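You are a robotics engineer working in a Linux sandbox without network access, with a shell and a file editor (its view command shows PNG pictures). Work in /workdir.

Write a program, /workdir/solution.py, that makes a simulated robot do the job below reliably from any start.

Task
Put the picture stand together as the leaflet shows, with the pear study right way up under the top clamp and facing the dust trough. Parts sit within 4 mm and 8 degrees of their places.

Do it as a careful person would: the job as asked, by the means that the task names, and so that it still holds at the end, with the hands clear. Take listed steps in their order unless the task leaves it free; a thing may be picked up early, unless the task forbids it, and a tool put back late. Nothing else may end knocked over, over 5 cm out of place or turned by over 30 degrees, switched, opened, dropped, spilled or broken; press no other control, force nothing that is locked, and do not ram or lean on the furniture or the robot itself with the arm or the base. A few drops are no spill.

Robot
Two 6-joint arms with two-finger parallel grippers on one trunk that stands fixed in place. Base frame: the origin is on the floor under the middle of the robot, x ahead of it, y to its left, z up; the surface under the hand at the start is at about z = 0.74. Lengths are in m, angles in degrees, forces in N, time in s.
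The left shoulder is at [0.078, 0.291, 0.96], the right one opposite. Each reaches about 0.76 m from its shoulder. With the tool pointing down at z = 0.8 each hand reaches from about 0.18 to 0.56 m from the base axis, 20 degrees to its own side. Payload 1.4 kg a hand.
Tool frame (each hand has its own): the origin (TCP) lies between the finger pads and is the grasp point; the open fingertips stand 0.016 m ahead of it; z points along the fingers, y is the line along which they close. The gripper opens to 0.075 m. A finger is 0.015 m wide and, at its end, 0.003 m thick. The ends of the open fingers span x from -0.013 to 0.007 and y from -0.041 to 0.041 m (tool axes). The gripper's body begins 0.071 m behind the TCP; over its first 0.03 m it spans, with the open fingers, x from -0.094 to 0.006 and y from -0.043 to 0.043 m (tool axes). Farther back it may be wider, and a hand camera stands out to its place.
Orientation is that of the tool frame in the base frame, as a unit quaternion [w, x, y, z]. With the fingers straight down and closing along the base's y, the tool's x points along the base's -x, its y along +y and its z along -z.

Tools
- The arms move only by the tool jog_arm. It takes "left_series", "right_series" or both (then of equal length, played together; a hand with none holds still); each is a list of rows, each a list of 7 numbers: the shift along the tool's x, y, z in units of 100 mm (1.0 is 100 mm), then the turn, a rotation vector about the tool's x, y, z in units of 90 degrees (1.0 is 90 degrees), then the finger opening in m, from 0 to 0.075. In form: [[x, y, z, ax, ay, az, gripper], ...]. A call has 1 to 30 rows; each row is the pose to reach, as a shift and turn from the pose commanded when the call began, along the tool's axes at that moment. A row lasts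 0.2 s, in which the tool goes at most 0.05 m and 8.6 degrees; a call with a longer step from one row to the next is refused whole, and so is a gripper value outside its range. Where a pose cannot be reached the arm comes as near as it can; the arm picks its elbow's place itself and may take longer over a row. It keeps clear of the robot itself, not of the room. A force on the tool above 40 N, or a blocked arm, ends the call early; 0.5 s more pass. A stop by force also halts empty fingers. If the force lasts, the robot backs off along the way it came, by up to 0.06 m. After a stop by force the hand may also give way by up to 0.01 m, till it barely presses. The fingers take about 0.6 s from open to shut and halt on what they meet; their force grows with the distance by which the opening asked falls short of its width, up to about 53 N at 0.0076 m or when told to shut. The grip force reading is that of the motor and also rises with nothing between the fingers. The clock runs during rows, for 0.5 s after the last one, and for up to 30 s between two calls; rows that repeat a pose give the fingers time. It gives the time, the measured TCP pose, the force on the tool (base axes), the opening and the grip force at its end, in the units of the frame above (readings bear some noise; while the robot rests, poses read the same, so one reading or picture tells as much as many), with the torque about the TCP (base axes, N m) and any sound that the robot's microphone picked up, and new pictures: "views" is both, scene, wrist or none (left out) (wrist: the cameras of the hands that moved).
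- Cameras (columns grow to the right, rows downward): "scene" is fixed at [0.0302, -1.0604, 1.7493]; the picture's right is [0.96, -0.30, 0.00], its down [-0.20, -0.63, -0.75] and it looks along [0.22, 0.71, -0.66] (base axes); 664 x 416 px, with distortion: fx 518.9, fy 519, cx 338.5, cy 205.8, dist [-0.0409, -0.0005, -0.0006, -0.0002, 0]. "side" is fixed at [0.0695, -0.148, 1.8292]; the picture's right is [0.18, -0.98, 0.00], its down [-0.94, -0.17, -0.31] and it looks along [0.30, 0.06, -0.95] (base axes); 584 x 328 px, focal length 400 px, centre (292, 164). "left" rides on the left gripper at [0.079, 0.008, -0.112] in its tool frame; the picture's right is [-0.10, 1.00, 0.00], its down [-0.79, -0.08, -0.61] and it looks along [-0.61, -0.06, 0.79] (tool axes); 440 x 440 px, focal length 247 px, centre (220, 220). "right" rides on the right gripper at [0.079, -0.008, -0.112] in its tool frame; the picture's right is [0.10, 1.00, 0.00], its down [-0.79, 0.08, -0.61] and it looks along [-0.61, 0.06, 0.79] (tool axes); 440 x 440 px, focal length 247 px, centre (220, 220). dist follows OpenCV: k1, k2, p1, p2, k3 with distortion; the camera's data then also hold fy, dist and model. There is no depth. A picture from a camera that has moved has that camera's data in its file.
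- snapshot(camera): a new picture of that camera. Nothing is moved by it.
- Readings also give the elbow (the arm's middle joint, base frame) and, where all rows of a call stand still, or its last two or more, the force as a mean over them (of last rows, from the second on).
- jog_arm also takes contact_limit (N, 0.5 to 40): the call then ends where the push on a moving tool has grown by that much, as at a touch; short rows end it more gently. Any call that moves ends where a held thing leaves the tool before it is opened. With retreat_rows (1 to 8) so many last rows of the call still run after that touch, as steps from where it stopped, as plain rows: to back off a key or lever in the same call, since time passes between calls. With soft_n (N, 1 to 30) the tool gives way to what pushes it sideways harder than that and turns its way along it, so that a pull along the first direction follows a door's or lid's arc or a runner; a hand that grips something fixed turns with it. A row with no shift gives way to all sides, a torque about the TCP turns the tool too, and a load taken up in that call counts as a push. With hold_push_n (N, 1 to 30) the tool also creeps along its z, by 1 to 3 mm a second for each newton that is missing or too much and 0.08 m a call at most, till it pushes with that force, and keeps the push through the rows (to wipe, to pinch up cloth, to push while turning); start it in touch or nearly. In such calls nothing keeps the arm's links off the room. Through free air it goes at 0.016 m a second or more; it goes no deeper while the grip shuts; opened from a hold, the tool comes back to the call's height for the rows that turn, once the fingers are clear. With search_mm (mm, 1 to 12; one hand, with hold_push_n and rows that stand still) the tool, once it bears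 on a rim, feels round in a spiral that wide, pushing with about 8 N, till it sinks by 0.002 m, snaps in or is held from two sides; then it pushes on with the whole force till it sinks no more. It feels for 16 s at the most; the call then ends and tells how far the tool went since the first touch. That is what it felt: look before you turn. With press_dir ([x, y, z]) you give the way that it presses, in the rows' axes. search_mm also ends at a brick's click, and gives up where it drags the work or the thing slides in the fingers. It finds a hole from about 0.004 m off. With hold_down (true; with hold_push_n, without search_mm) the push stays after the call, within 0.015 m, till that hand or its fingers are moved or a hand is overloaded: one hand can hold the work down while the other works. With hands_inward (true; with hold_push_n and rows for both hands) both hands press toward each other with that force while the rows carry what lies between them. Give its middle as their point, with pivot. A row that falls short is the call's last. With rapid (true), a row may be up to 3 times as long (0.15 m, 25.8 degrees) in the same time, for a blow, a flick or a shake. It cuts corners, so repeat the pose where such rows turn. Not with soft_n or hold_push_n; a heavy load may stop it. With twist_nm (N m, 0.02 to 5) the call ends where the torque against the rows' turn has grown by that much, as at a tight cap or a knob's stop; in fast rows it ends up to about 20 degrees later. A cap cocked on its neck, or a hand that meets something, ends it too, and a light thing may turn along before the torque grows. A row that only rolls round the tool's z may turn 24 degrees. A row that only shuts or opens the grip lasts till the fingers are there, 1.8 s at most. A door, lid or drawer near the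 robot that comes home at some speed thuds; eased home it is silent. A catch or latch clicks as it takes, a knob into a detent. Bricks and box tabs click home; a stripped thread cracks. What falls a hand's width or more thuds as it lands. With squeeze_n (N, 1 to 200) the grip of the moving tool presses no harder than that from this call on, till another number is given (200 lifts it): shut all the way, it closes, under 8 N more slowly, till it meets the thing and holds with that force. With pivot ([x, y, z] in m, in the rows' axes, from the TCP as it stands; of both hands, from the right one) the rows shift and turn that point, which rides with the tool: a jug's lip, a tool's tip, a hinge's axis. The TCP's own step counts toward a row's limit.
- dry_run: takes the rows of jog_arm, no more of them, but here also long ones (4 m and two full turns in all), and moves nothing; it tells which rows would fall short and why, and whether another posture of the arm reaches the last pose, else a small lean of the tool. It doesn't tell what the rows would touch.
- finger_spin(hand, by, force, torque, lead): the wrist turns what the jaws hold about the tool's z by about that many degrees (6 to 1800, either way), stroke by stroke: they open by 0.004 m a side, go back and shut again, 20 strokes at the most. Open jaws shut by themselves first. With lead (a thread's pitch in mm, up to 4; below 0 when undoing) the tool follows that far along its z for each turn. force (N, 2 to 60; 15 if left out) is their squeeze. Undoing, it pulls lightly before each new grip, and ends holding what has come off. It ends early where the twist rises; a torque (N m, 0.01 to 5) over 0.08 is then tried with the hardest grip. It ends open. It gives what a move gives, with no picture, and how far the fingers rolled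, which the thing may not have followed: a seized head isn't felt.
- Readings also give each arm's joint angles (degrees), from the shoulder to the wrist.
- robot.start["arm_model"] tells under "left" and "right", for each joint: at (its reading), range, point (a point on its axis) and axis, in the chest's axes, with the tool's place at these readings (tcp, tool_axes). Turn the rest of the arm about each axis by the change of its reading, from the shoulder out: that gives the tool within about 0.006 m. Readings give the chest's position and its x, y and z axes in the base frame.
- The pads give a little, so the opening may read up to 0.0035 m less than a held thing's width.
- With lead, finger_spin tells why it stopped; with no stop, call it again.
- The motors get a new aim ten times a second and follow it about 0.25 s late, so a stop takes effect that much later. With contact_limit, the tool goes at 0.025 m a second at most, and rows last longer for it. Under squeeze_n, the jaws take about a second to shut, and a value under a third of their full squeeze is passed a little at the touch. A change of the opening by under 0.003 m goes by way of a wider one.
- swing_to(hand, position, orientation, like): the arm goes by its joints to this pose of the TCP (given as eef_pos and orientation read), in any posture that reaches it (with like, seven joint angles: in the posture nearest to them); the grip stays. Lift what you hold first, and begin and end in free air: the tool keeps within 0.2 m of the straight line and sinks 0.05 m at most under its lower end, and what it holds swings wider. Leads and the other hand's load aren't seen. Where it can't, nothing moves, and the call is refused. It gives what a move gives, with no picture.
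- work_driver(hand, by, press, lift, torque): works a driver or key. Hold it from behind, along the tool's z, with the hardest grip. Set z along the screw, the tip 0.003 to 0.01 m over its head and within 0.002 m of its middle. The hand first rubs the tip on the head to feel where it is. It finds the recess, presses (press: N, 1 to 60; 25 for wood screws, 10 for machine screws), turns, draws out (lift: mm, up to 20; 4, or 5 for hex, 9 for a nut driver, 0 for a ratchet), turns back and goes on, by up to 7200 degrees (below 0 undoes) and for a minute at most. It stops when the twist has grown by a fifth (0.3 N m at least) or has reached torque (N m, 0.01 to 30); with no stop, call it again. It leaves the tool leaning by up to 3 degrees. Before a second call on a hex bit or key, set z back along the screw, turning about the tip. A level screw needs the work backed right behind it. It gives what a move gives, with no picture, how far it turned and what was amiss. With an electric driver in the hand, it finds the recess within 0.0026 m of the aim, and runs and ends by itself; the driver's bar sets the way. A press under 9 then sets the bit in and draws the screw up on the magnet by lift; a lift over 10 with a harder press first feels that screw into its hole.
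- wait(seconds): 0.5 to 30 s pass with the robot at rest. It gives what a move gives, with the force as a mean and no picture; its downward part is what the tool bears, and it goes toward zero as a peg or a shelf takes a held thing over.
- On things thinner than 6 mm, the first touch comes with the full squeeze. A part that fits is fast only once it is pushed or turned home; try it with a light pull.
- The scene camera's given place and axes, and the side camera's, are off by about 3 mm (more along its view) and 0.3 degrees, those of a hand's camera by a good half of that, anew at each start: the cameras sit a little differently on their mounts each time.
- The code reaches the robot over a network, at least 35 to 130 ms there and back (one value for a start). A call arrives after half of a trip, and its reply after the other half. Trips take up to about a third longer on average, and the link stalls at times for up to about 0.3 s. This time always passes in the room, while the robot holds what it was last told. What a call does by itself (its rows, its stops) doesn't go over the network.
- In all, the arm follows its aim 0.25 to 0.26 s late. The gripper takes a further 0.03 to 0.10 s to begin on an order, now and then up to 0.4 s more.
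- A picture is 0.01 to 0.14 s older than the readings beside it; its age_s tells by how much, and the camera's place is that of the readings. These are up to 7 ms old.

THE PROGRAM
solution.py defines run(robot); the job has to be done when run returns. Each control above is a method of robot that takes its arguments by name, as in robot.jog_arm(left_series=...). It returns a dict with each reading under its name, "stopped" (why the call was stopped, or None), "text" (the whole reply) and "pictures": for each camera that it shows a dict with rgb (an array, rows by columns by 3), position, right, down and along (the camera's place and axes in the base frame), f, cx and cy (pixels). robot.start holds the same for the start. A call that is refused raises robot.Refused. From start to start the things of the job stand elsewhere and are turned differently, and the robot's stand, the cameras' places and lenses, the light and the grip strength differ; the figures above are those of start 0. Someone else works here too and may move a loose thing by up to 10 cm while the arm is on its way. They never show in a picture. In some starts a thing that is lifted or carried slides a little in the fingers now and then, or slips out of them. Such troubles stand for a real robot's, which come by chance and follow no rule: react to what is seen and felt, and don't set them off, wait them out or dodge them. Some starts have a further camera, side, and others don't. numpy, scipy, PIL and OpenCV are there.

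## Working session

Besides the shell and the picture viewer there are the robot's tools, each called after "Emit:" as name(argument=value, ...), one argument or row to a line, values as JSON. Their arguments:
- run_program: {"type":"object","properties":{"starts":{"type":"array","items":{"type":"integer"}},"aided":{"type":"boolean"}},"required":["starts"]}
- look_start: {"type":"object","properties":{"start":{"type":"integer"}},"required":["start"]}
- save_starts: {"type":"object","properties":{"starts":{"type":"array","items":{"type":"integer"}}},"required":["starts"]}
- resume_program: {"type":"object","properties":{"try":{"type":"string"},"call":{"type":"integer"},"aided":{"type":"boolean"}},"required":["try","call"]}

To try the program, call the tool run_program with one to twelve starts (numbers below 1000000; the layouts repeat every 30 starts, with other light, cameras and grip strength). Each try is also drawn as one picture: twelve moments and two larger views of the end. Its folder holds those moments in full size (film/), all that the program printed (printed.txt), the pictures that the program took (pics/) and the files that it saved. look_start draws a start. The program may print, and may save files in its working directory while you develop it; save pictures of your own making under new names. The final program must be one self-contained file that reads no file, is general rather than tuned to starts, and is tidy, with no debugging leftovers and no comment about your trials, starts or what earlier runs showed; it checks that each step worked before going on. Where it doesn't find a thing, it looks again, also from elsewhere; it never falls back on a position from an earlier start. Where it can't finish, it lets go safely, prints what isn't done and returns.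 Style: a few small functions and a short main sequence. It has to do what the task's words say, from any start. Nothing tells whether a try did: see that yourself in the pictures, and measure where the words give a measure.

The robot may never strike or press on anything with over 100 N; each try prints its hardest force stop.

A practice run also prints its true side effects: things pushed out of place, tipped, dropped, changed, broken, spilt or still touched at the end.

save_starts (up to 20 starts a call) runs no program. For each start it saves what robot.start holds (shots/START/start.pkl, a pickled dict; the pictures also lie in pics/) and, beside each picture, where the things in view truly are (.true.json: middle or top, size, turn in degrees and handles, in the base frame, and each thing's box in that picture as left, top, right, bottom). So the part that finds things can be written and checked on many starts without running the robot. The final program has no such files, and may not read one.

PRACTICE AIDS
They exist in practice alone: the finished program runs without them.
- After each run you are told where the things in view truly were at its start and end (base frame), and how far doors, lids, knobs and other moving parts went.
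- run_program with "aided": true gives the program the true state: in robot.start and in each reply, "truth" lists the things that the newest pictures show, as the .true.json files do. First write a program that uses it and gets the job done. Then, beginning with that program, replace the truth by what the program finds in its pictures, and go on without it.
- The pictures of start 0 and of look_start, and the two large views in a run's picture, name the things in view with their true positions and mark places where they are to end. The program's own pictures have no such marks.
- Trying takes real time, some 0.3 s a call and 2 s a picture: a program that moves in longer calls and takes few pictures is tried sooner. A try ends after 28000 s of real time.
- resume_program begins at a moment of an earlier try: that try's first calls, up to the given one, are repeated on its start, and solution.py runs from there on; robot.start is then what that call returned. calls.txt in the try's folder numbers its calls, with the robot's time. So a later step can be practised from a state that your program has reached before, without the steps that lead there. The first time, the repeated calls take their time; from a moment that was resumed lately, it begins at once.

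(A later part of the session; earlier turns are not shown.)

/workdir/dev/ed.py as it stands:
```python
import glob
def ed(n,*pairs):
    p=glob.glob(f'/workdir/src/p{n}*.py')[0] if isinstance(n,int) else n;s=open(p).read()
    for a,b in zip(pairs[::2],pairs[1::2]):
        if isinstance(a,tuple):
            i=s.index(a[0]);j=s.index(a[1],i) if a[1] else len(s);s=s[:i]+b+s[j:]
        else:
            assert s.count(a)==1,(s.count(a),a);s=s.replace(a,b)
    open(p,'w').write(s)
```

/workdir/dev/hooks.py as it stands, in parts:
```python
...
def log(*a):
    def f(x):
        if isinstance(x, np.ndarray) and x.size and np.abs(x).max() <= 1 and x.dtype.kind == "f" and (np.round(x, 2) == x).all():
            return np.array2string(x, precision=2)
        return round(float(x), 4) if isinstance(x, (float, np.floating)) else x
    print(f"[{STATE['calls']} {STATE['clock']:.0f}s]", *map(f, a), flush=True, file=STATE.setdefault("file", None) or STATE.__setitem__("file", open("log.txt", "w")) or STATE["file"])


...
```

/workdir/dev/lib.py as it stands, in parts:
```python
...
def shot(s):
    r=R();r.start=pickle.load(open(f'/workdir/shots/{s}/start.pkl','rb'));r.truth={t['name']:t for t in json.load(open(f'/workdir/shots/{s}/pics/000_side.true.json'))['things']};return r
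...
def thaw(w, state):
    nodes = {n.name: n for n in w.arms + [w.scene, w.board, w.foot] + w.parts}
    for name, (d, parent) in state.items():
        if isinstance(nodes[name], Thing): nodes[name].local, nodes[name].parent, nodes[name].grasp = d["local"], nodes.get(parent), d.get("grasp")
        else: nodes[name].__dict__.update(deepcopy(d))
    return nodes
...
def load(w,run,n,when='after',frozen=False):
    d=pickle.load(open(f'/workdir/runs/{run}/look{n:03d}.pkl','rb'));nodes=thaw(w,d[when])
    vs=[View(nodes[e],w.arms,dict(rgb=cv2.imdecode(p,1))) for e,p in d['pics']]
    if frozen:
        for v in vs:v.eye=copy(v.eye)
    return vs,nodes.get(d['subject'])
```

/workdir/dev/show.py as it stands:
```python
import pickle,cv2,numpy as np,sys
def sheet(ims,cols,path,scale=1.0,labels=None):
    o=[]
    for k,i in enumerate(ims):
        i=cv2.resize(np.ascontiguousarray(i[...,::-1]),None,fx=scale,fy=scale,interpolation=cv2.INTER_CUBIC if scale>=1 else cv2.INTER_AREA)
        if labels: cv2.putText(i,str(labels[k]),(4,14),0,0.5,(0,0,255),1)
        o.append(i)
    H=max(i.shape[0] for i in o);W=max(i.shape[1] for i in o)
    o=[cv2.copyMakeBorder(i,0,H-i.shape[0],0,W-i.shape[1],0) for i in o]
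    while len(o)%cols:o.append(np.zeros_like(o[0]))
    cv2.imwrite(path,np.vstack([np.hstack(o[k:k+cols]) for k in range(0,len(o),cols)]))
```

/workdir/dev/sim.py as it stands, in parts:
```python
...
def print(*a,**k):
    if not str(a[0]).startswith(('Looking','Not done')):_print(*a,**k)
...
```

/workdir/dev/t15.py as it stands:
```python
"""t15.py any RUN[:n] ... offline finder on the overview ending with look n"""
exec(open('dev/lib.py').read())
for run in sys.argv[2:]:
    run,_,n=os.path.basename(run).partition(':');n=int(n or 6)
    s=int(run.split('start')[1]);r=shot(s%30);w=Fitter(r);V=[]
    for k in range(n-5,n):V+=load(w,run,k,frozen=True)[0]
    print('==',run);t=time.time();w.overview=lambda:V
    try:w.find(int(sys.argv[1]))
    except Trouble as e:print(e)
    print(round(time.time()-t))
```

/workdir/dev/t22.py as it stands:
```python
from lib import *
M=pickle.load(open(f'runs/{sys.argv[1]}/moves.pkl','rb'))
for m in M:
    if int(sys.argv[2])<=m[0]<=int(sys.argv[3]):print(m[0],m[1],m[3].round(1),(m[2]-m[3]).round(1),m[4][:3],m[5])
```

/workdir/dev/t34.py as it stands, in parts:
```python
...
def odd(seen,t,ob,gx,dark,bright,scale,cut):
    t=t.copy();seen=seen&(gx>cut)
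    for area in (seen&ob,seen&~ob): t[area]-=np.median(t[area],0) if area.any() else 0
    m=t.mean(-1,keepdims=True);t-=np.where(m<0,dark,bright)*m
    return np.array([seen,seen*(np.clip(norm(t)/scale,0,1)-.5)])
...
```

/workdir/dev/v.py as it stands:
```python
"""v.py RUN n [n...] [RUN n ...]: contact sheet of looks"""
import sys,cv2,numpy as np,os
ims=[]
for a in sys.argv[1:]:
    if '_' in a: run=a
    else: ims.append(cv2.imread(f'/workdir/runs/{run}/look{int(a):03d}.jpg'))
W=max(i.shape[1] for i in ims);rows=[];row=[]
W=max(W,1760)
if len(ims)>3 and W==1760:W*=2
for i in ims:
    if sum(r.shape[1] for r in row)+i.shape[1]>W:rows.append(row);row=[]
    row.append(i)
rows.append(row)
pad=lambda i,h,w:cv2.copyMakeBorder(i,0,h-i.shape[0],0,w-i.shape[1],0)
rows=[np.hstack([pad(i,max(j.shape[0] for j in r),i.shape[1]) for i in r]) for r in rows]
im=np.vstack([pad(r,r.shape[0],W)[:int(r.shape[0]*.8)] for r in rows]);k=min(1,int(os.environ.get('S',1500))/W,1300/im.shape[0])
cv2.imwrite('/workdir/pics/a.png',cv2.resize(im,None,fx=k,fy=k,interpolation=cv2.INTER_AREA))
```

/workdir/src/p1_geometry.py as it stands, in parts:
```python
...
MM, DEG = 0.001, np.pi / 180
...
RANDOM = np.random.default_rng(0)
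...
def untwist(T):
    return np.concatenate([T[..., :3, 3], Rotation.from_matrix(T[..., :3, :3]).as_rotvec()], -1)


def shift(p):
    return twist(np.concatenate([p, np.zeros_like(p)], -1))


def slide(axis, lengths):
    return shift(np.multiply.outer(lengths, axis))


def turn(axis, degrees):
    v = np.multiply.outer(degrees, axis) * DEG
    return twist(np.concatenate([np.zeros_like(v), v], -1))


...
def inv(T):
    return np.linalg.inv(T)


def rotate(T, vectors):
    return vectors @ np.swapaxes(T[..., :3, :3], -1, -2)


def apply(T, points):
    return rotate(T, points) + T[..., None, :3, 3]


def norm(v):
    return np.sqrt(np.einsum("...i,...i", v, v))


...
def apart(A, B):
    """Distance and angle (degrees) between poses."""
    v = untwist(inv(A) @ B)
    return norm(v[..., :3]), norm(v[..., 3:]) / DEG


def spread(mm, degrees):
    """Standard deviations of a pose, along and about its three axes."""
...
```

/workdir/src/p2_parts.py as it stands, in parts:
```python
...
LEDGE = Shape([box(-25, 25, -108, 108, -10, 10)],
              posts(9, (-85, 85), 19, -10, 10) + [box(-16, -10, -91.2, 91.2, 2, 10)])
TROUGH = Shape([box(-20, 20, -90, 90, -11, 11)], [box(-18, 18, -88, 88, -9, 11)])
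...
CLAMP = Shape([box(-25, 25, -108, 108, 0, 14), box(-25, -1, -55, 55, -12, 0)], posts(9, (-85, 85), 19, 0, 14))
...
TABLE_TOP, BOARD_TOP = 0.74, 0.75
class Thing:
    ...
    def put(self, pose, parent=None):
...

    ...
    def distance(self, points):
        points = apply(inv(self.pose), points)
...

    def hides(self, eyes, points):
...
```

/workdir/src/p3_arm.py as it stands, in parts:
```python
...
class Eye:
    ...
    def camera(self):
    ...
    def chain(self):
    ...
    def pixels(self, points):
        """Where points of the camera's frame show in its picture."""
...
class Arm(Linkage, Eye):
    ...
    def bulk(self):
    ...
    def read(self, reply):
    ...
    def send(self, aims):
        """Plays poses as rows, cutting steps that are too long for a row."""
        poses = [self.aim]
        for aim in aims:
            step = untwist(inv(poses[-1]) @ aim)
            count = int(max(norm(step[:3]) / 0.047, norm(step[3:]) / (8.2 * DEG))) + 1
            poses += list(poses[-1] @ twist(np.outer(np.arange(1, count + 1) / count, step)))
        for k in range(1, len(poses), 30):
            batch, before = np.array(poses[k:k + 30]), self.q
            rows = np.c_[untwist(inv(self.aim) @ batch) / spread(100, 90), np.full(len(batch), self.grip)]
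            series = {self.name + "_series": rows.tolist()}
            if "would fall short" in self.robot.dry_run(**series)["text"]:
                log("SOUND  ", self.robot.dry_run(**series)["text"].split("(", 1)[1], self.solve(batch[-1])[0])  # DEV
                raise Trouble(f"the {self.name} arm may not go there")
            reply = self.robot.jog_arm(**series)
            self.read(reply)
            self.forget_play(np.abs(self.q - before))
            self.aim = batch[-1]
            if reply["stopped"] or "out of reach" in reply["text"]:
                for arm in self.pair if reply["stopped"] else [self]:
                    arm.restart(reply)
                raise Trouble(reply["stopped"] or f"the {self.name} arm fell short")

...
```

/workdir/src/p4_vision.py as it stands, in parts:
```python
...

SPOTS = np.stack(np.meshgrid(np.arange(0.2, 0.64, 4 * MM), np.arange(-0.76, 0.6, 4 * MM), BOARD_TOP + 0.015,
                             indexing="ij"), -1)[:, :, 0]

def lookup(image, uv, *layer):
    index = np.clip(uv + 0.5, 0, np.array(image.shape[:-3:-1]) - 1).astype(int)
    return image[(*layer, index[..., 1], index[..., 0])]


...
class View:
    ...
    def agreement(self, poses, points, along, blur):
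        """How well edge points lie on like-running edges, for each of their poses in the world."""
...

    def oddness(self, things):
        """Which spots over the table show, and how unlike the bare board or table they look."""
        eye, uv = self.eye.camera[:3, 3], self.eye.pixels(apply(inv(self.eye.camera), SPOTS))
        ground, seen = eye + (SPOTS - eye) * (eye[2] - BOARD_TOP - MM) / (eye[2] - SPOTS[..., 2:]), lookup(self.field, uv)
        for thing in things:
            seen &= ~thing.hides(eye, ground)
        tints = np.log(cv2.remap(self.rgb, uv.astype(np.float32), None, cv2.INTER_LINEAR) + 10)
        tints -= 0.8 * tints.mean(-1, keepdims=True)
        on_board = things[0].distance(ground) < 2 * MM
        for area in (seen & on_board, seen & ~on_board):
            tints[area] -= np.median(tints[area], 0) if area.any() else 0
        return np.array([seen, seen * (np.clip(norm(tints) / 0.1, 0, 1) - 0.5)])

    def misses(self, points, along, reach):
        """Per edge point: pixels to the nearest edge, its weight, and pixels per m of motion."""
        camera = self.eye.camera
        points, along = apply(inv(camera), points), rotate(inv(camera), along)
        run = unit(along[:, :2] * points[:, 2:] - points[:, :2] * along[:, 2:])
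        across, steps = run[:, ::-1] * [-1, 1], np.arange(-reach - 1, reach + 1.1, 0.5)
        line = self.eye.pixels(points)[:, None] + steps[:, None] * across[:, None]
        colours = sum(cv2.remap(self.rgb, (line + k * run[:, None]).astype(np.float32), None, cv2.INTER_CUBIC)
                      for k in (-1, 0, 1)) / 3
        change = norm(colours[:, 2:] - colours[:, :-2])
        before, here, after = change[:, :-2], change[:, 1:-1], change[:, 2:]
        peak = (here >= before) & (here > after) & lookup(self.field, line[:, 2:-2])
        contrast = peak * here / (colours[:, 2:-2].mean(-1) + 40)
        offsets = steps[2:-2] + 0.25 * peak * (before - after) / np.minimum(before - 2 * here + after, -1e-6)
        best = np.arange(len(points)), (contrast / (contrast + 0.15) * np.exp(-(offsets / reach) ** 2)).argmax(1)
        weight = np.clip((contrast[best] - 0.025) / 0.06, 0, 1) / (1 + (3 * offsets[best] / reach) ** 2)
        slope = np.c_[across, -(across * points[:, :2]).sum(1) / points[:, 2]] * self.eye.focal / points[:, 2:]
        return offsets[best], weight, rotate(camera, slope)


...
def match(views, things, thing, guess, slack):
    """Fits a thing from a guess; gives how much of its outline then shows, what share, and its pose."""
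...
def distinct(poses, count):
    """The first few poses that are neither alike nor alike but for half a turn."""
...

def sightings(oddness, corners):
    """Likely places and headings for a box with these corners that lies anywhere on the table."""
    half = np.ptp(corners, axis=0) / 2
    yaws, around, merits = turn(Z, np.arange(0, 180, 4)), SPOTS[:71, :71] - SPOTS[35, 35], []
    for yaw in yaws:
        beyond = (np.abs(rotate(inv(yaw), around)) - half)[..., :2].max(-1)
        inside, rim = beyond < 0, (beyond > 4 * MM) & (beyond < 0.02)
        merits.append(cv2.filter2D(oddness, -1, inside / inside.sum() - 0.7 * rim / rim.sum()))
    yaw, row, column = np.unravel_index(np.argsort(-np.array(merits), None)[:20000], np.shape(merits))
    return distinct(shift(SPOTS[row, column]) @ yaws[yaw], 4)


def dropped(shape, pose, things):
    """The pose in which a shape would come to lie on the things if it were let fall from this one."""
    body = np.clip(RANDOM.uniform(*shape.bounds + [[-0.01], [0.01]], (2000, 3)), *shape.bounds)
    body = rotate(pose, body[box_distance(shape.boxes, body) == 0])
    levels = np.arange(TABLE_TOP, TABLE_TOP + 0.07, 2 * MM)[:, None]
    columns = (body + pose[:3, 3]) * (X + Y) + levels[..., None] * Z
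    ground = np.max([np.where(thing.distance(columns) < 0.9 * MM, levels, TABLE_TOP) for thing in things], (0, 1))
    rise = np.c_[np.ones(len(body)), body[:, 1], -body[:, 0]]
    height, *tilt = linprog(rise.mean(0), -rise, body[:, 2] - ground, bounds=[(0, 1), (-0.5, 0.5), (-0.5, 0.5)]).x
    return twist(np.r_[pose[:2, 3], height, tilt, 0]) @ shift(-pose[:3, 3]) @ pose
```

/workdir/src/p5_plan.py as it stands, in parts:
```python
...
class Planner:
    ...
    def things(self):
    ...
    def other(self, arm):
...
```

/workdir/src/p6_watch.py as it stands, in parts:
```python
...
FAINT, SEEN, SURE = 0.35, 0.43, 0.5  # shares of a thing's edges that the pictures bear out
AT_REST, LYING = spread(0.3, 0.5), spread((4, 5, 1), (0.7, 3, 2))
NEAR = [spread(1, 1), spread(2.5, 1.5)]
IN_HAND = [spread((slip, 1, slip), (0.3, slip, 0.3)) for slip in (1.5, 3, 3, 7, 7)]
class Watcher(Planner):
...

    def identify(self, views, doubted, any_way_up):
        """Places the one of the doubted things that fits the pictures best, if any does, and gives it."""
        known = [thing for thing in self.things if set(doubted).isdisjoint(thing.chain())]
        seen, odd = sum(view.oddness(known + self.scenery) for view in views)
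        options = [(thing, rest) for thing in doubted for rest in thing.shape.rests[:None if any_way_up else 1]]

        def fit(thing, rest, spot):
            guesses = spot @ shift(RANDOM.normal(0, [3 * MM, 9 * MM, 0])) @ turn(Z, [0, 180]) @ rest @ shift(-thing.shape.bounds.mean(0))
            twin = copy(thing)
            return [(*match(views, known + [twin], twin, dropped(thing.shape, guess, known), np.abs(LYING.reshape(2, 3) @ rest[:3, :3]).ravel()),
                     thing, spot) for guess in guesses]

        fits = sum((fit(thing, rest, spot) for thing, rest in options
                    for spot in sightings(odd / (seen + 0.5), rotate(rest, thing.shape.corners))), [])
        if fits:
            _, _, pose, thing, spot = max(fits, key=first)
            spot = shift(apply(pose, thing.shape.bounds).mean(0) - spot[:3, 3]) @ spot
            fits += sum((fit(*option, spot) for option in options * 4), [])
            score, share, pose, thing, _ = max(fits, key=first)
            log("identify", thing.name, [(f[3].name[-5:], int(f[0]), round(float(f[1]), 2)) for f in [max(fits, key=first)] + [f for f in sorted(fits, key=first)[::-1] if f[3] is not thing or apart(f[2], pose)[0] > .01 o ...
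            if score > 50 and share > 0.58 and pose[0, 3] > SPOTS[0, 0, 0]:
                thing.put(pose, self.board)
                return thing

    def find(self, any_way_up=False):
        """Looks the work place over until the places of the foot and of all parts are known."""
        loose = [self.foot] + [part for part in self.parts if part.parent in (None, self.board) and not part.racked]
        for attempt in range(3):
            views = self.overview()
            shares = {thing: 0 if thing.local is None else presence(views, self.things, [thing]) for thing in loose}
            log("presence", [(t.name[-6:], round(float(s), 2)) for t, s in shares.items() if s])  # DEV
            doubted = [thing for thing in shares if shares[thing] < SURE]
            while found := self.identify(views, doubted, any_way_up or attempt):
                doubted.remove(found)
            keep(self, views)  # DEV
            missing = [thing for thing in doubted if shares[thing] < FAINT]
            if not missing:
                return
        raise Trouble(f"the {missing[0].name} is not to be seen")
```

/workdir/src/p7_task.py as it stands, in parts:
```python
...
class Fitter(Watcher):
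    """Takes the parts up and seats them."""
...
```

```bash
cd /workdir && cd dev && python3 - <<'E'
from ed import ed
ed(4,"layer).mean(-1) / 255","layer) / 255","points, along, blur),\n","points, along, blur).mean(-1),\n","*edges, blur) for","*edges, blur).mean(-1) for","sample), 4))","sample), 4).mean(-1))")
E
cd ..; cat > dev/t35.py <<'E'
exec(open('/workdir/dev/lib.py').read())
D=pickle.load(open('/tmp/odd.pkl','rb'));H=turn(Z,np.arange(0,180,5))
def sight(maps,corners,k):
    half=np.ptp(corners,axis=0)/2;M=[]
    for i,yaw in enumerate(H):
        sides=[]
        for axis,sign in product((0,1),(-1,1)):
            pts=np.linspace(-half,half,30);pts[:,axis]=sign*half[axis];K=np.zeros((71,71),np.float32)
            np.add.at(K,tuple((rotate(yaw,pts)[:,:2]/(4*MM)+35.5).astype(int).T),1/30)
            sides.append(cv2.filter2D(maps[i-18*axis],-1,K,borderType=cv2.BORDER_CONSTANT))
        M.append(np.array(sides))
    M=np.array(M);out=[]
    for m in (np.minimum(M[:,0],M[:,1])+.25*(M[:,2]+M[:,3]),np.minimum(M[:,0],M[:,1])+.5*np.minimum(M[:,2],M[:,3]),M.mean(1)+M.min(1)):
        yaw,row,column=np.unravel_index(np.argsort(-m,None)[:20000],m.shape);out.append(distinct(shift(SPOTS[row,column])@H[yaw],4))
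    return out
B={};E={}
for run,R_,T in D[int(sys.argv[1])::2]:
    w=Fitter(shot(int(run.split('start')[1])%30));V=[]
    for k in range(1,6):V+=load(w,run,k,frozen=True)[0]
    for blur,dz in ((4,.005),(4,.01),(6,.007)):
        maps=sum(np.array([v.agreement(np.eye(4),SPOTS+dz*Z,h[None,:3,1],blur)*r[0] for h in H],np.float32) for v,r in zip(V,R_))/(sum(r[0] for r in R_)+1.).astype(np.float32)
        for sh,n,(c,yaw) in zip((LEDGE,TROUGH,CLAMP),'ltc',T):
            if n!='c':SS=sight(maps,sh.corners,0)
            if n=='l':SL=SS
            for j,S in enumerate(SL if n=='c' else SS):
                e=[(norm((s[:3,3]-c)[:2])/MM,abs((untwist(s)[5]/DEG-yaw+90)%180-90)) for s in S];k=int(np.argmin([a+2*b for a,b in e]));E.setdefault((blur,dz,j),[]).append(e[k])
                if e[k][0]>17 or e[k][1]>7 or k>2:B.setdefault((blur,dz,j),[]).append(f'{run[1:3]}_{run[9:]}{n}{k}:{e[k][0]:.0f},{e[k][1]:.0f}')
for k in E:print(k,np.median(E[k],0),*B.get(k,[])[:9])
E
time (./py dev/t35.py 0 >/tmp/a & ./py dev/t35.py 1 > /tmp/b; wait); cat /tmp/a /tmp/b
```

```text
(4, 0.005, 0) [5.96 1.  ] 20_31l3:373,12 20_38l1:9,8
(4, 0.005, 1) [7.25 1.  ] 20_31l2:357,12 20_38l1:9,8 22_53c3:10,4
(4, 0.005, 2) [5.52 1.  ] 22_53c3:6,4
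(4, 0.01, 0) [5.24 1.  ] 18_0l2:156,1 20_31l3:336,2 22_31l3:2,2
(4, 0.01, 1) [5.24 1.  ] 18_0l2:156,1 20_31l3:356,2 22_53c3:18,4
(4, 0.01, 2) [5.61 1.  ] 20_38l1:13,8 22_31c3:4,2 22_53c0:166,24
(6, 0.007, 0) [5.61 1.  ] 20_31l2:373,12 22_31l3:2,2
(6, 0.007, 1) [6.2 1. ] 20_31l2:357,12 22_53c3:6,4
(6, 0.007, 2) [5.92 1.  ] 20_38l1:15,8 20_42l1:20,9 22_53c3:6,4
(4, 0.005, 0) [6.71 1.  ] 18_15c1:19,0 20_39l1:20,2 20_39c0:28,0 22_50c0:24,0
(4, 0.005, 1) [6.71 1.  ] 20_39l1:20,2 20_39c0:26,0 22_50c0:24,0
(4, 0.005, 2) [6.71 1.  ] 20_39t0:20,0 20_39c0:26,0 22_50c0:24,0
(4, 0.01, 0) [6.71 1.  ] 20_39l1:20,2 20_39t0:20,0 20_39c0:26,0 22_50l1:21,2 22_50c0:18,0
(4, 0.01, 1) [6.4 1. ] 20_39l1:20,2 20_39t0:20,0 20_39c0:26,0 22_50c0:18,0
(4, 0.01, 2) [6.4 1. ] 20_39t0:20,0 20_39c0:22,0 22_50c0:18,0
(6, 0.007, 0) [6.71 1.  ] 20_39l1:20,2 20_39c0:28,0 22_50c0:22,0
(6, 0.007, 1) [6.71 1.  ] 20_39l1:20,2 20_39c0:26,0 22_50c0:22,0
(6, 0.007, 2) [6.71 1.  ] 20_39t0:20,0 20_39c0:22,0 22_50c0:18,0
real	1m22.027s
user	2m28.722s
sys	0m3.800s
```

```bash
cd /workdir && cd dev && python3 - <<'E'
from ed import ed
ed(4,('SPOTS = np.stack','\n\ndef lookup'),'''SPOTS = np.mgrid[0.2:0.64:4 * MM, -0.76:0.6:4 * MM, BOARD_TOP + 0.02:1][..., 0].transpose(1, 2, 0)
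HEADINGS = turn(Z, np.arange(0, 180, 5))
''',
('    def oddness(','    def misses('),'''    def open_spots(self, things):
        """Which spots over the table show, and in front of none of the things."""
        eye, uv = self.eye.camera[:3, 3], self.eye.pixels(apply(inv(self.eye.camera), SPOTS))
        ground = eye + (SPOTS - eye) * (eye[2] - BOARD_TOP - MM) / (eye[2] - SPOTS[..., 2:])
        return lookup(self.field, uv) & ~np.any([thing.hides(eye, ground) for thing in things], 0)

''',
('def sightings(','def dropped('),'''def stray_edges(views, things):
    """For each heading, a map of the level edges that none of the things accounts for."""
    seen = np.array([view.open_spots(things) for view in views])
    return [sum(seen * [view.agreement(np.eye(4), SPOTS, heading[None, :3, 1], 4) for view in views]) / (sum(seen) + 1)
            for heading in HEADINGS]


def sightings(edges, corners):
    """Likely places and headings on the table for a box with these corners: all four sides must show."""
    half, merits = np.ptp(corners, axis=0) / 2, []
    for k, heading in enumerate(HEADINGS):
        around = rotate(inv(heading), SPOTS[:75, :75] - SPOTS[37, 37])
        sides = [cv2.filter2D(edges[k - axis * len(edges) // 2], -1, side / side.sum(), borderType=cv2.BORDER_CONSTANT)
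                 for axis, sign in product((0, 1), (-1, 1))
                 for side in [(np.abs(around) < half + 2 * MM).all(-1) & (sign * around[..., axis] > half[axis] - 2 * MM)]]
        merits.append(np.mean(sides, 0) + np.min(sides, 0))
    heading, row, column = np.unravel_index(np.argsort(-np.array(merits), None)[:20000], np.shape(merits))
    return distinct(shift(SPOTS[row, column]) @ HEADINGS[heading], 5)


''')
ed(6,'seen, odd = sum(view.oddness(known + self.scenery) for view in views)','edges = stray_edges(views, known + self.scenery)','sightings(odd / (seen + 0.5),','sightings(edges,')
ed(3,('        for k in range(1, len(poses), 30):','            series ='),'''        poses = np.array(poses[1:])
        while len(poses):
            within_half_turn = np.cumprod(apart(self.aim, poses[:30])[1] < 165).sum()
            (batch, poses), before = np.split(poses, [within_half_turn]), self.q
            rows = np.c_[untwist(inv(self.aim) @ batch) / spread(100, 90), np.full(len(batch), self.grip)]
''')
E
cd ..; R=$(ls -d runs/018_* runs/02[02]_* | grep -v 022_start39); f(){ ./py dev/t15.py 0 "$@" 2>&1 | grep -v presence | sed -E "s/identify [a-z ]+//; s/\) \[.*//; s/\)\] .*//; s/['(),]//g" | tr '\n' ' ' | sed 's/==/\n/g'; }; f $(echo "$R" | head -13) > /tmp/a & f $(echo "$R" | tail -n +14) >/tmp/b; wait; cut -c1-210 /tmp/a /tmp/b
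```

```text
 018_start0 [clamp 240 0.88 rough 182 0.69 rough 176 0.7 [rough 192 0.7 ledge 47 0.54 rough 21 0.49 [ledge 175 0.76 ledge 9 0.47 ledge -2 0.45 23 
 018_start15 [ledge 282 0.79 clamp 261 0.85 rough 192 0.71 [clamp 260 0.85 rough 198 0.72 rough 192 0.71 [rough 205 0.72 rough -151 0.18 rough -168 0.16 23 
 018_start21 [clamp 290 0.89 rough 232 0.75 ledge 217 0.76 [rough 244 0.75 ledge 215 0.76 ledge 81 0.58 [ledge 234 0.77 ledge 75 0.59 ledge 51 0.53 24 
 018_start27 [ledge 234 0.75 clamp 197 0.9 rough 159 0.67 [clamp 197 0.9 rough 165 0.68 rough 163 0.68 [rough 169 0.69 rough 107 0.63 rough 106 0.63 22 
 018_start5 [ledge 304 0.78 rough 276 0.77 rough 275 0.77 [rough 277 0.77 clamp 179 0.79 rough 119 0.58 [clamp 226 0.87 clamp 67 0.57 clamp 67 0.55 23 
 018_start8 [ledge 405 0.79 clamp 314 0.83 clamp 259 0.76 [clamp 313 0.83 rough 219 0.75 rough 196 0.74 [rough 216 0.75 rough -62 0.4 rough -151 0.13 23 
 020_start31 [ledge 218 0.78 rough 213 0.68 rough 209 0.67 [rough 216 0.68 clamp 61 0.57 clamp 53 0.55 [clamp 31 0.51 clamp 17 0.48 clamp 0 0.45 [clamp 118 0.67 clamp 84 0.58 clamp 56 0.56 31 
 020_start32 [clamp 277 0.88 ledge 252 0.77 rough 221 0.71 [rough 223 0.72 ledge 206 0.72 rough 50 0.52 [ledge 253 0.78 ledge 78 0.55 ledge 57 0.52 24 
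 020_start33 [ledge 386 0.8 rough 307 0.77 rough 301 0.76 [rough 322 0.78 clamp 211 0.83 clamp 15 0.48 [clamp 212 0.83 clamp 11 0.47 clamp -36 0.35 25 
 020_start34 [clamp 287 0.89 rough 220 0.74 rough 215 0.73 [rough 220 0.74 ledge 197 0.74 rough 160 0.69 [ledge 195 0.74 ledge 117 0.63 ledge 115 0.62 30 
 020_start36 [ledge 312 0.78 rough 287 0.7 rough 279 0.69 [clamp 325 0.89 rough 280 0.69 rough 278 0.7 [rough 290 0.7 rough -28 0.43 rough -32 0.42 28 
 020_start37 [ledge 327 0.8 rough 244 0.74 rough 232 0.72 [rough 246 0.74 clamp 190 0.79 clamp 114 0.66 [clamp 192 0.79 clamp 116 0.67 clamp 116 0.67 26 
 020_start38 [clamp 306 0.89 rough 251 0.82 clamp 202 0.75 [rough 259 0.82 ledge 159 0.77 rough 71 0.61 [ledge 159 0.77 ledge 26 0.5 ledge 25 0.5 26 

 020_start39 [clamp 283 0.88 ledge 239 0.77 rough 219 0.7 [rough 246 0.73 ledge 143 0.64 rough 102 0.61 [ledge 264 0.81 ledge 59 0.53 ledge 58 0.53 26 
 020_start40 [clamp 293 0.86 ledge 258 0.78 clamp 171 0.69 [ledge 261 0.77 rough 141 0.69 rough 132 0.68 [rough 142 0.69 rough -104 0.32 rough -130 0.14 24 
 020_start41 [ledge 253 0.76 rough 178 0.71 clamp 175 0.84 [clamp 183 0.86 rough 143 0.66 rough 133 0.65 [rough 176 0.71 rough -139 0.22 rough -139 0.2 22 
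 020_start42 [clamp 216 0.86 ledge 211 0.71 rough 158 0.69 [rough 160 0.7 ledge 114 0.59 rough 74 0.55 [ledge 214 0.72 ledge 71 0.54 ledge 70 0.54 22 
 020_start43 [clamp 262 0.88 rough 258 0.74 rough 244 0.72 [rough 277 0.76 ledge 203 0.75 ledge 50 0.55 [ledge 200 0.76 ledge 65 0.55 ledge 65 0.55 23 
 022_start31 [ledge 196 0.75 rough 158 0.68 rough 153 0.68 [rough 176 0.7 clamp 74 0.59 clamp 48 0.54 [clamp 93 0.63 clamp 62 0.57 clamp 61 0.56 21 
 022_start36 [ledge 294 0.8 clamp 263 0.89 rough 185 0.68 [clamp 268 0.89 rough 187 0.67 rough 182 0.67 [rough 186 0.68 rough -31 0.41 rough -56 0.38 21 
 022_start37 [rough 265 0.78 ledge 248 0.78 clamp 199 0.82 [ledge 262 0.8 clamp 199 0.83 clamp 170 0.79 [clamp 201 0.83 clamp 130 0.7 clamp 129 0.7 21 
 022_start38 [clamp 256 0.89 clamp 171 0.76 clamp 171 0.76 [ledge 183 0.74 rough 152 0.7 rough 141 0.68 [rough 158 0.71 rough -68 0.27 rough -78 0.31 22 
 022_start40 [ledge 215 0.69 clamp 212 0.86 clamp 177 0.76 [clamp 212 0.86 rough 169 0.69 rough 166 0.69 [rough 173 0.69 rough -59 0.37 rough -96 0.32 28 
 022_start41 [ledge 322 0.82 clamp 196 0.79 clamp 193 0.78 [clamp 172 0.86 rough 135 0.7 rough 134 0.71 [rough 136 0.7 rough -91 0.31 rough -92 0.32 24 
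 022_start43 [ledge 335 0.82 clamp 202 0.79 clamp 202 0.79 [clamp 252 0.88 rough 171 0.71 clamp 167 0.74 [rough 167 0.7 rough 115 0.63 rough 110 0.63 27 
 022_start50 [ledge 238 0.81 rough 235 0.77 rough 234 0.77 [rough 237 0.77 clamp 227 0.88 clamp 161 0.76 [clamp 229 0.88 clamp 163 0.77 clamp 161 0.76 25 
 022_start53 [rough 284 0.77 ledge 209 0.74 clamp 118 0.7 [ledge 210 0.74 clamp 122 0.71 clamp 121 0.81 [clamp 117 0.8 clamp 51 0.59 clamp 29 0.53 25 
```

```bash
cd /workdir; cat > dev/t36.py <<'E'
exec(open('dev/lib.py').read())
for run in ('022_start31','022_start53','022_start41','018_start5','020_start33'):
    w=Fitter(shot(int(run.split('start')[1])%30));load(w,run,6);p=w.parts[5];P=p.pose
    e=lambda T:np.r_[T[:3,3]/MM,Rotation.from_matrix(T[:3,:3]).as_euler('ZXY',degrees=True)].round()
    print(run,e(P))
    for dx in (-6,-3,0,3,6):print('   ',dx,e(dropped(p.shape,shift(P[:3,3])@turn(Z,e(P)[3])@slide(X,dx*MM),w.things[:2]))[2:],end='')
    print()
E
./py dev/t36.py; ./py dev/t15.py 0 022_start31 | grep "top clamp"
```

```text
022_start31 [473. 224. 763. -91.  -0. -27.]
    -6 [763. -91.   1. -24.]    -3 [762. -91.   0.   0.]    0 [762. -91.   0.   0.]    3 [764. -91.   0. -10.]    6 [764. -91.   0.  -7.]
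022_start53 [530. 192. 762.  -4.  -6.  24.]
    -6 [763.  -2.  -6.  28.]    -3 [760.  -3.  -5.  28.]    0 [760.  -3.  -8.  11.]    3 [758.  -3.  -6.  16.]    6 [765.  -5. -10. -11.]
022_start41 [437. 103. 765. 172.  -3.  -1.]
    -6 [764. 172.   0.  -5.]    -3 [765. 172.  -0.  -8.]    0 [765. 172.  -4.   2.]    3 [766. 172.  -3.  -2.]    6 [766. 172.  -4.  -0.]
018_start5 [452. 250. 766. 170.   0.  -8.]
    -6 [765. 170.   0.  -8.]    -3 [765. 170.   0.  -7.]    0 [766. 170.   0.  -9.]    3 [767. 170.   0. -10.]    6 [764. 170.  -0.  -5.]
020_start33 [ 492.  237.  768. -175.   -0.   -9.]
    -6 [ 766. -175.    0.   -9.]    -3 [ 766. -175.   -0.   -9.]    0 [ 765. -175.    0.   -6.]    3 [ 763. -175.    0.   -2.]    6 [ 767. -175.    2.   -8.]
identify top clamp [('clamp', 101, 0.65), ('clamp', 72, 0.58), ('clamp', 65, 0.57)] [471.77 222.63 765.79 -21.19  23.13  87.36]
```

```bash
cd /workdir && cd dev && python3 - <<'E'
from ed import ed
ed(6,('    def identify(','    def find('),'''    def identify(self, views, doubted, any_way_up):
        """Places the one of the doubted things that fits the pictures best, if any does, and gives it."""
        known = [thing for thing in self.things if set(doubted).isdisjoint(thing.chain())]
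        options = [(thing, rest @ shift(-thing.shape.bounds.mean(0)))
                   for thing in doubted for rest in thing.shape.rests[:None if any_way_up else 1]]
        if not options:
            return None
        edges = stray_edges(views, known + self.scenery)
        fits = [match_lying(views, known, thing, rest, spot)
                for thing, rest in options for spot in sightings(edges, rotate(rest, thing.shape.corners))]
        for option in options * 3:
            fits.append(match_lying(views, known, *option, max(fits, key=first)[-1]))
        for roll in (0, -25, 25, 0):
            fits.append(match_lying(views, known, *max(fits, key=first)[2:], roll))
        score, share, thing, rest, spot = max(fits, key=first)
        log("identify", thing.name, [(f[2].name[-5:], int(f[0]), round(float(f[1]), 2)) for f in [max(fits, key=first)] + [f for f in sorted(fits, key=first)[::-1] if f[2] is not thing or apart(f[4], spot)[0] > .01 or 10 < apart(f[4] @ f[3], spot @ rest)[1] < 190 - 20 * (thing.shape is TROUGH)][:1]], untwist(spot @ rest) / spread(1, 1))  # DEV
        if score < 50 or share < 0.58 or spot[0, 3] < SPOTS[0, 0, 0]:
            return None
        thing.put(spot @ rest, self.board)
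        return thing

'''
,'AT_REST, LYING = spread(0.3, 0.5), spread((4, 5, 1), (0.7, 3, 2))\n','AT_REST = spread(0.3, 0.5)\n')
open('/workdir/src/p4_vision.py','a').write('''

def match_lying(views, things, thing, rest, spot, roll=None):
    """Fits a thing that lies at a spot either way round: as it would come to rest, or else rolled by an angle."""
    guesses = spot @ shift(RANDOM.normal(0, [2 * MM, 6 * MM, 0])) @ turn(Y, roll or 0) @ turn(Z, [0, 180]) @ rest
    if roll is None:
        guesses = [dropped(thing.shape, guess, things) for guess in guesses]
    twin, slack = copy(thing), spread(*np.abs([(4, 6, 1.2), (0.8, 3, 2)] @ rest[:3, :3]))
    score, share, pose = max((match(views, things + [twin], twin, guess, slack) for guess in guesses), key=first)
    return score, share, thing, rest, pose @ inv(rest)
''')
E
cd ..; cat > dev/fall <<'E'
#!/bin/bash
cd /workdir;A=$1;shift;f(){ ./py dev/t15.py $A "$@" 2>&1 | grep -v presence | sed -E "s/identify [a-z ]+//; s/\) \[.*//; s/\)\] .*//; s/['(),]//g; s/_start/_/; s/(rough|ledge|clamp)/\U\1/g; s/OUGH |EDGE |LAMP //g; s/ 0\././g" | tr '\n' ' ' | sed 's/==/\n/g'; }; n=$(($#/2)); f "${@:1:$n}" > /tmp/a & f "${@:$((n+1))}" >/tmp/b; wait; cut -c1-150 /tmp/a /tmp/b
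E
chmod +x dev/fall; dev/fall 0 $(ls -d runs/018_* runs/02[02]_* | grep -v 022_start39)
```

```text
 018_0 [C240.88 L175.76 [L175.76 R171.67 [R185.69 R-157.18 27 
 018_15 [L282.79 C260.85 [C261.85 R180.71 [R191.72 R142.65 25 
 018_21 [C290.89 R229.74 [R251.77 L209.76 [L230.76 L94.6 25 
 018_27 [L234.75 C197.9 [C198.9 R163.68 [R165.68 R-27.39 22 
 018_5 [L304.78 R272.76 [R286.75 R275.76 [C226.87 C95.63 30 
 018_8 [L405.79 C312.83 [C313.83 R213.77 [R216.76 R81.57 38 
 020_31 [R211.68 C198.81 [L218.78 L125.66 [C200.81 C89.62 33 
 020_32 [C277.88 R222.71 [R233.72 L157.65 [L253.78 L200.72 29 
 020_33 [L385.8 R305.76 [R309.77 C211.83 [C212.83 C-26.37 26 
 020_34 [C288.89 R220.74 [R218.74 L197.74 [L281.84 L-13.43 34 
 020_36 [C330.89 L311.78 [L367.83 L311.78 [R286.7 R-33.42 30 
 020_37 [L321.8 R250.75 [R251.75 C191.79 [C192.79 C27.53 25 
 020_38 [C306.89 R242.82 [R250.82 R169.72 [L164.77 L116.67 27 

 020_39 [C283.88 R241.72 [R245.73 L239.77 [L264.81 L161.68 31 
 020_40 [C294.86 L260.78 [L264.76 R138.69 [R142.7 R-110.32 28 
 020_41 [C186.86 R175.71 [L254.77 R175.71 [R178.71 R-117.24 26 
 020_42 [C216.86 L213.71 [R160.7 R136.66 [L215.72 L140.63 25 
 020_43 [C263.88 R228.7 [R256.73 L198.75 [L225.76 L216.75 30 
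 022_31 [L201.76 R155.68 [R159.68 C52.55 [C206.82 C102.65 31 
 022_36 [L294.8 C266.89 [C270.9 R186.68 [R188.67 R-45.4 34 
 022_37 [L262.8 R237.76 [R263.78 C201.83 [C201.83 C106.68 24 
 022_38 [C259.89 L183.74 [L224.77 L170.7 [R180.78 R-51.33 32 
 022_40 [C213.86 L210.67 [L215.69 R171.69 [R172.69 R103.6 33 
 022_41 [L321.82 C198.79 [C171.87 R136.7 [R139.71 R84.61 28 
 022_43 [L333.84 C251.87 [C253.88 R159.69 [R184.73 R-9.44 29 
 022_50 [R236.77 C226.87 [C229.88 L188.74 [L265.85 L177.73 24 
 022_53 [R314.77 R123.6 [L211.75 L140.65 [C123.82 C53.6 21 
```

```bash
cd /workdir && W=200 X=match dev/l 022_start43 448 490 | head -20; ./py dev/t22.py 022_start43 466 492; W=200 dev/l 022_start38 180 210 | head;  ./py dev/t22.py 022_start38 195 207; dev/s runs/022_start{36,50,53} | cut -c1-110
```

```text
[448 587s] orient left [0.80] [-0.0 -0.3 -0.1 -0.0 -0.0  0.1]
[448 587s] orient right [0.78] [-1.8 -0.5  1.0  0.0 -0.4 -0.0]
[448 587s] look 35 ['left', 'right'] ('pear study', [0.75, 0.72])
[448 587s] in hand [ 0.1  0.5 -0.0  0.1  0.6 -0.0] 0.0045
[448 587s] presence pear study 0.62
[448 587s] ========= pear study state 448 real 1095
[448 587s] placing cost inf
[452 596s] plan_handover pear study 8.9 pad[0, 45, 0] z[0.0, -0.97, 0.26] x[0.0, -0.26, -0.97]
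[463 616s] orient left [0.79] [ 2.3  0.9  0.9  0.0  0.4 -0.3]
[463 616s] orient right [0.84] [ 0.4  0.1  0.7 -0.0  0.1 -0.1]
[463 616s] look 36 ['left', 'right'] ('pear study', [0.69, 0.58])
[463 616s] in hand [-1.1 -0.2  1.4 -0.4  1.8  0.1] 0.0045
[463 616s] presence pear study 0.63
[467 622s] orient left [0.81] [ 1.1  1.1 -0.8 -0.2  0.3 -0.1]
[467 622s] look 37 ['left'] None
[483 632s] grasp error [ 8.2 -4.5 -4.0  0.5  2.1 -1.3]
[483 632s] TROUBLE something keeps the fingers off the pear study
469 left [ 34.7  -0.1  89.9  45.1  49.5 -77.2] [ 1.1  1.5  1.1 -3.8 -2.  -1.1] [-1.6  6.3  3.1] 0.023
471 left [ 34.7   0.   90.3  43.9  49.3 -77.3] [ 1.3  1.7  0.8 -3.9 -2.2 -1.3] [-2.5  6.5  3.3] 0.0229
473 left [ 34.9   0.4  90.2  43.8  49.6 -77.4] [ 1.4  1.6  0.3 -4.5 -2.8 -1.4] [-3.1  7.3  2.2] 0.0229
475 left [ 35.    0.4  90.3  43.4  49.5 -77.5] [ 1.5  1.7 -0.  -4.8 -3.2 -1.4] [-3.2  7.9  1. ] 0.0229
477 left [ 37.3   2.   91.5  38.9  52.  -74.8] [ 2.1  2.3  0.8 -5.5 -2.9 -0.7] [-1.6  9.   4.6] 0.0229
479 left [ 37.6   2.5  91.4  38.9  52.  -75.2] [ 2.1  2.1  0.5 -5.6 -4.7 -1.6] [-1.8 10.1  3.6] 0.0229
481 left [ 37.6   2.6  91.4  38.9  51.8 -75.2] [ 2.3  2.1  0.5 -5.6 -5.1 -1.7] [-0.4 10.4  4. ] 0.0229
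483 left [ 37.6   2.5  91.6  38.6  51.9 -75.2] [ 2.4  2.2  0.3 -5.3 -5.2 -1.7] [ 0.6 10.3  4.6] 0.0229
485 left [ 37.4   2.1  91.4  40.1  52.5 -75.2] [ 0.2  0.4  0.2 -1.5 -0.6 -0.1] [-1.8  4.4  2.1] 0.023
487 left [ 37.3   2.2  91.2  40.2  52.4 -75.2] [ 0.1 -0.1  0.2 -0.1  0.1  0. ] [-0.5 -0.6  0.5] 0.0406
489 left [ 34.8   0.7  89.1  45.5  51.  -77.5] [-0.5 -1.3 -0.4  0.4 -1.1 -0.6] [ 0.1 -0.6 -1.9] 0.0406
[188 259s] look 18 ['left', 'right'] ('left upright', [0.77, 0.77])
[188 259s] seated 0.82 0.83 [-0.3  0.1 -0.4 -0.1  0.1 -0.2] foot [20.2  0.0 -0.9  0.2 -0.1  0.0]
[188 259s] ========= ledge state 188 real 463
[188 259s] plan_pick ledge [(12.0, 'left', 'pad[0, 35, 7] z[0.0, -0.0, -1.0] x[-0.0, 1.0, -0.0]'), (9.8, 'right', 'pad[0, -95, 7] z[0.0, -0.0, -1.0] x[0.0, -1.0, 0.0]')]
[205 296s] look 19 ['left', 'right'] ('ledge', [0.71, 0.68])
[205 296s] presence ledge 0.71
[207 296s] SOUND   row 1: the arm would meet the robot's body; short by 0.003 m and 3.0 degrees; no clear posture reaches the last pose from here; it does with the tool turned by [-11.0, 10.0, -1.0] d
[207 296s] TROUBLE the right arm may not go there
196 right [-60.3   0.5  94.6  80.4  89.8  -0.2] [ 0.6 -1.1  1.1  0.1  0.8 -0.3] [ 1.5 -2.4  1.8] 0.0683
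200 right [ 67.8  43.   85.   48.3  91.3 -23.5] [ 0.4  1.3 -1.1  0.4 -0.4 -0.8] [-1.1 -4.4 -0.4] 0.0683
202 left [-17.    3.3 118.1  73.5  50.7 -49.5] [ 0.4  0.5  0.7 -0.6 -0.7 -0.7] [0.6 0.1 1.9] 0.0352
207 right [ 67.9  43.   85.1  48.2  91.3 -23.5] [ 0.3  1.4 -1.2  0.5 -0.5 -0.7] [-2.  -4.8  0.3] 0.0683
## 022_start36B 0.77 F 0.78 id ledg 0.8 id clam 0.89 id trou 0.69 
36 upri P2.5 59 g2 64 
66 upri 59 s83 65 s75 66 z-18 v S0.78/0.78 
118 upri P2.2 68 g2 49 
150 upri 57 s72 65 s77 49 z-21 v S0.82/0.80 
200 ledg P8.3 61 g1 58 
232 ledg H 61 g1 
267 ledg 60 s69 65 s72 55 z-38 vvvvvvv S0.72/0.73 
334 trou P2.8 58 g1 63 
368 trou 64 s76 ih-1,5,-1 60 s73 ih-1,5,-1 62 z-6 v S0.70/0.70 
420 stud P18.2 64 g2 66 
466 stud H 57 g1 
503 stud H 65 g1 
540 stud !! row 30: joint 6 at its end (1 is at the sh !! the left arm may not go there F 0.65 
570 stud 65 s74 60 s75 63 z-9 v S0.80/0.81 
610 clam P6.2 56 g1 !! stopped in row 8 (left hand): the held thi F 0.39 id clam 0.87 
689 clam P7.2 64 g1 60 
721 clam 65 s74 67 s78 68 z-41 v S0.52/0.66 
end rss 583 cpu 96.5957 real 1722.3142
## 022_start50B 0.67 F 0.78 id trou 0.77 id clam 0.88 id ledg 0.69 
36 upri P2.3 61 g2 57 
64 upri !! row 30: the arm can't take that pose from  !! the left arm may not go there F 0.58 
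92 upri 64 s71 64 s70 60 z-18 v S0.79/0.83 
140 upri P2.2 59 g1 59 
172 upri 56 s82 59 s79 60 z-24 v S0.71/0.71 
222 ledg P16.5 55 g1 60 
254 ledg H 67 g2 
285 ledg H 70 g2 
320 ledg 65 s58 64 s80 62 z-44 vvvvvvv S0.64/0.66 
387 trou P2.8 56 g2 58 
419 trou 56 s67 57 s68 63 z-7 v S0.71/0.73 
461 stud P16.9 63 g2 63 
493 stud H ih-3,6,0 63 g2 
528 stud H 58 g3 
569 stud 63 s78 65 s77 63 z-4 v S0.80/0.82 
613 clam P8.2 67 g2 63 
649 clam 64 s79 66 s83 63 z-42 v S0.52/0.66 
end rss 583 cpu 92.7004 real 1717.3284
## 022_start53B 0.72 F 0.79 id ledg 0.74 id clam 0.78 id trou 0.48 F 0.62 id trou 0.77 
66 upri P2.3 54 g2 49 
98 upri 70 s82 64 s81 60 z-17 v S0.84/0.83 
144 upri P2.3 60 g1 66 
176 upri 61 s82 67 s81 53 z-24 v S0.81/0.80 
228 ledg P16.5 67 g1 69 
264 ledg H !! stopped in row 15 (left hand): the held th F 0.2 id ledg 0.77 
322 ledg P9.0 68 g1 72 
354 ledg H 75 g2 
391 ledg 66 s84 71 s87 70 z-53 vvvvvv S0.79/0.81 
456 trou P2.8 59 g2 56 
490 trou 57 s73 48 s73 65 z-6 v S0.65/0.67 
540 stud P16.9 64 g0 59 
578 stud H ih6,2,0 63 g3 
615 stud H ih-4,-8,0 64 g1 
656 stud 66 s78 66 s78 62 z-6 v S0.81/0.82 
708 clam P8.8 59 g2 63 
744 clam H 68 g1 
781 clam 60 s62 68 s72 69 z-37 v S0.61/0.68 
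end rss 584 cpu 116.4014 real 1920.4532
```

```bash
cd /workdir && ./py dev/t22.py 022_start43 452 466; cat > dev/t37.py <<'E'
exec(open('dev/lib.py').read())
run,n=sys.argv[1],int(sys.argv[2]);w=Fitter(shot(int(run.split('start')[1])%30));thaw(w,pickle.load(open(f'runs/{run}/state{n}.pkl','rb'))[1])
names=np.array(['up']*3+['fore']*4+['wrist']*2+['fing']*36+['rail']*9+['body']*3+['stalk']*3+['cam'])
for a in w.arms:
    c,r=a.bulk();oc,orr=w.other(a).bulk();print(a.name,a.q,a.pose[:3,3],'cam',c[-1])
    print('  ',sorted((round((t.distance(c)-r).min()/MM),t.name,str(names[(t.distance(c)-r).argmin()])) for t in w.things+w.scenery)[:4])
    d=cdist(c,oc)-r[:,None]-orr;print('  ',sorted((round(d[names==x][:,names==y].min()/MM),str(x+'-'+y)) for x in set(names) for y in set(names))[:4])
E
./py dev/t37.py 022_start43 483; S=1500 ./py dev/v.py 022_start43 36 37; ls runs/022_start43/film
```

```text
452 left [-59.9  -0.1  95.1  80.4  90.    0.2] [-0.4  0.5 -0.8  0.1  0.5 -0.7] [-0.8 -2.7 -1.8] 0.0674
454 right [ 42.3 -17.  113.2  30.5  93.9 -44.2] [ 0.5  0.3  0.6 -2.2  0.8  0.6] [-0.4 -0.4  1.3] 0.0045
456 left [-60.   -0.   95.   80.4  90.    0. ] [-0.3  0.4 -0.7  0.1  0.6 -0.6] [-0.6 -0.9 -1.1] 0.0227
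460 left [  41.1   -3.9   72.5   74.8   64.5 -105.6] [ 0.5 -0.7 -1.1 -0.5 -0.5 -0.7] [ 0.4 -0.1 -1.2] 0.0227
465 left [ 34.1  -3.4  89.6  48.2  51.1 -77. ] [ 0.7  1.4  0.2 -1.5 -0.1  0.1] [-0.4  3.6  3.9] 0.0232
left [ 37.62   2.53  91.62  38.6   51.9  -75.23] [ 0.37 -0.02  1.09] cam [0.41 0.12 1.11]
   [(4, 'pear study', 'fing'), (76, 'trunk', 'fore'), (166, 'left upright', 'fing'), (271, 'foot', 'fing')]
   [(24, 'fing-fing'), (25, 'fing-rail'), (32, 'rail-rail'), (35, 'rail-fing')]
right [ 42.02 -16.72 113.44  31.12  96.65 -43.83] [ 0.35 -0.09  1.08] cam [ 0.28 -0.22  1.1 ]
   [(-1, 'pear study', 'fing'), (35, 'trunk', 'body'), (158, 'left upright', 'fing'), (230, 'right upright', 'cam')]
   [(24, 'fing-fing'), (25, 'rail-fing'), (32, 'rail-rail'), (35, 'fing-rail')]
00_0s.png
01_32s.png
02_55s.png
03_106s.png
04_161s.png
05_232s.png
06_293s.png
07_413s.png
08_570s.png
09_735s.png
10_818s.png
11_909s.png
```

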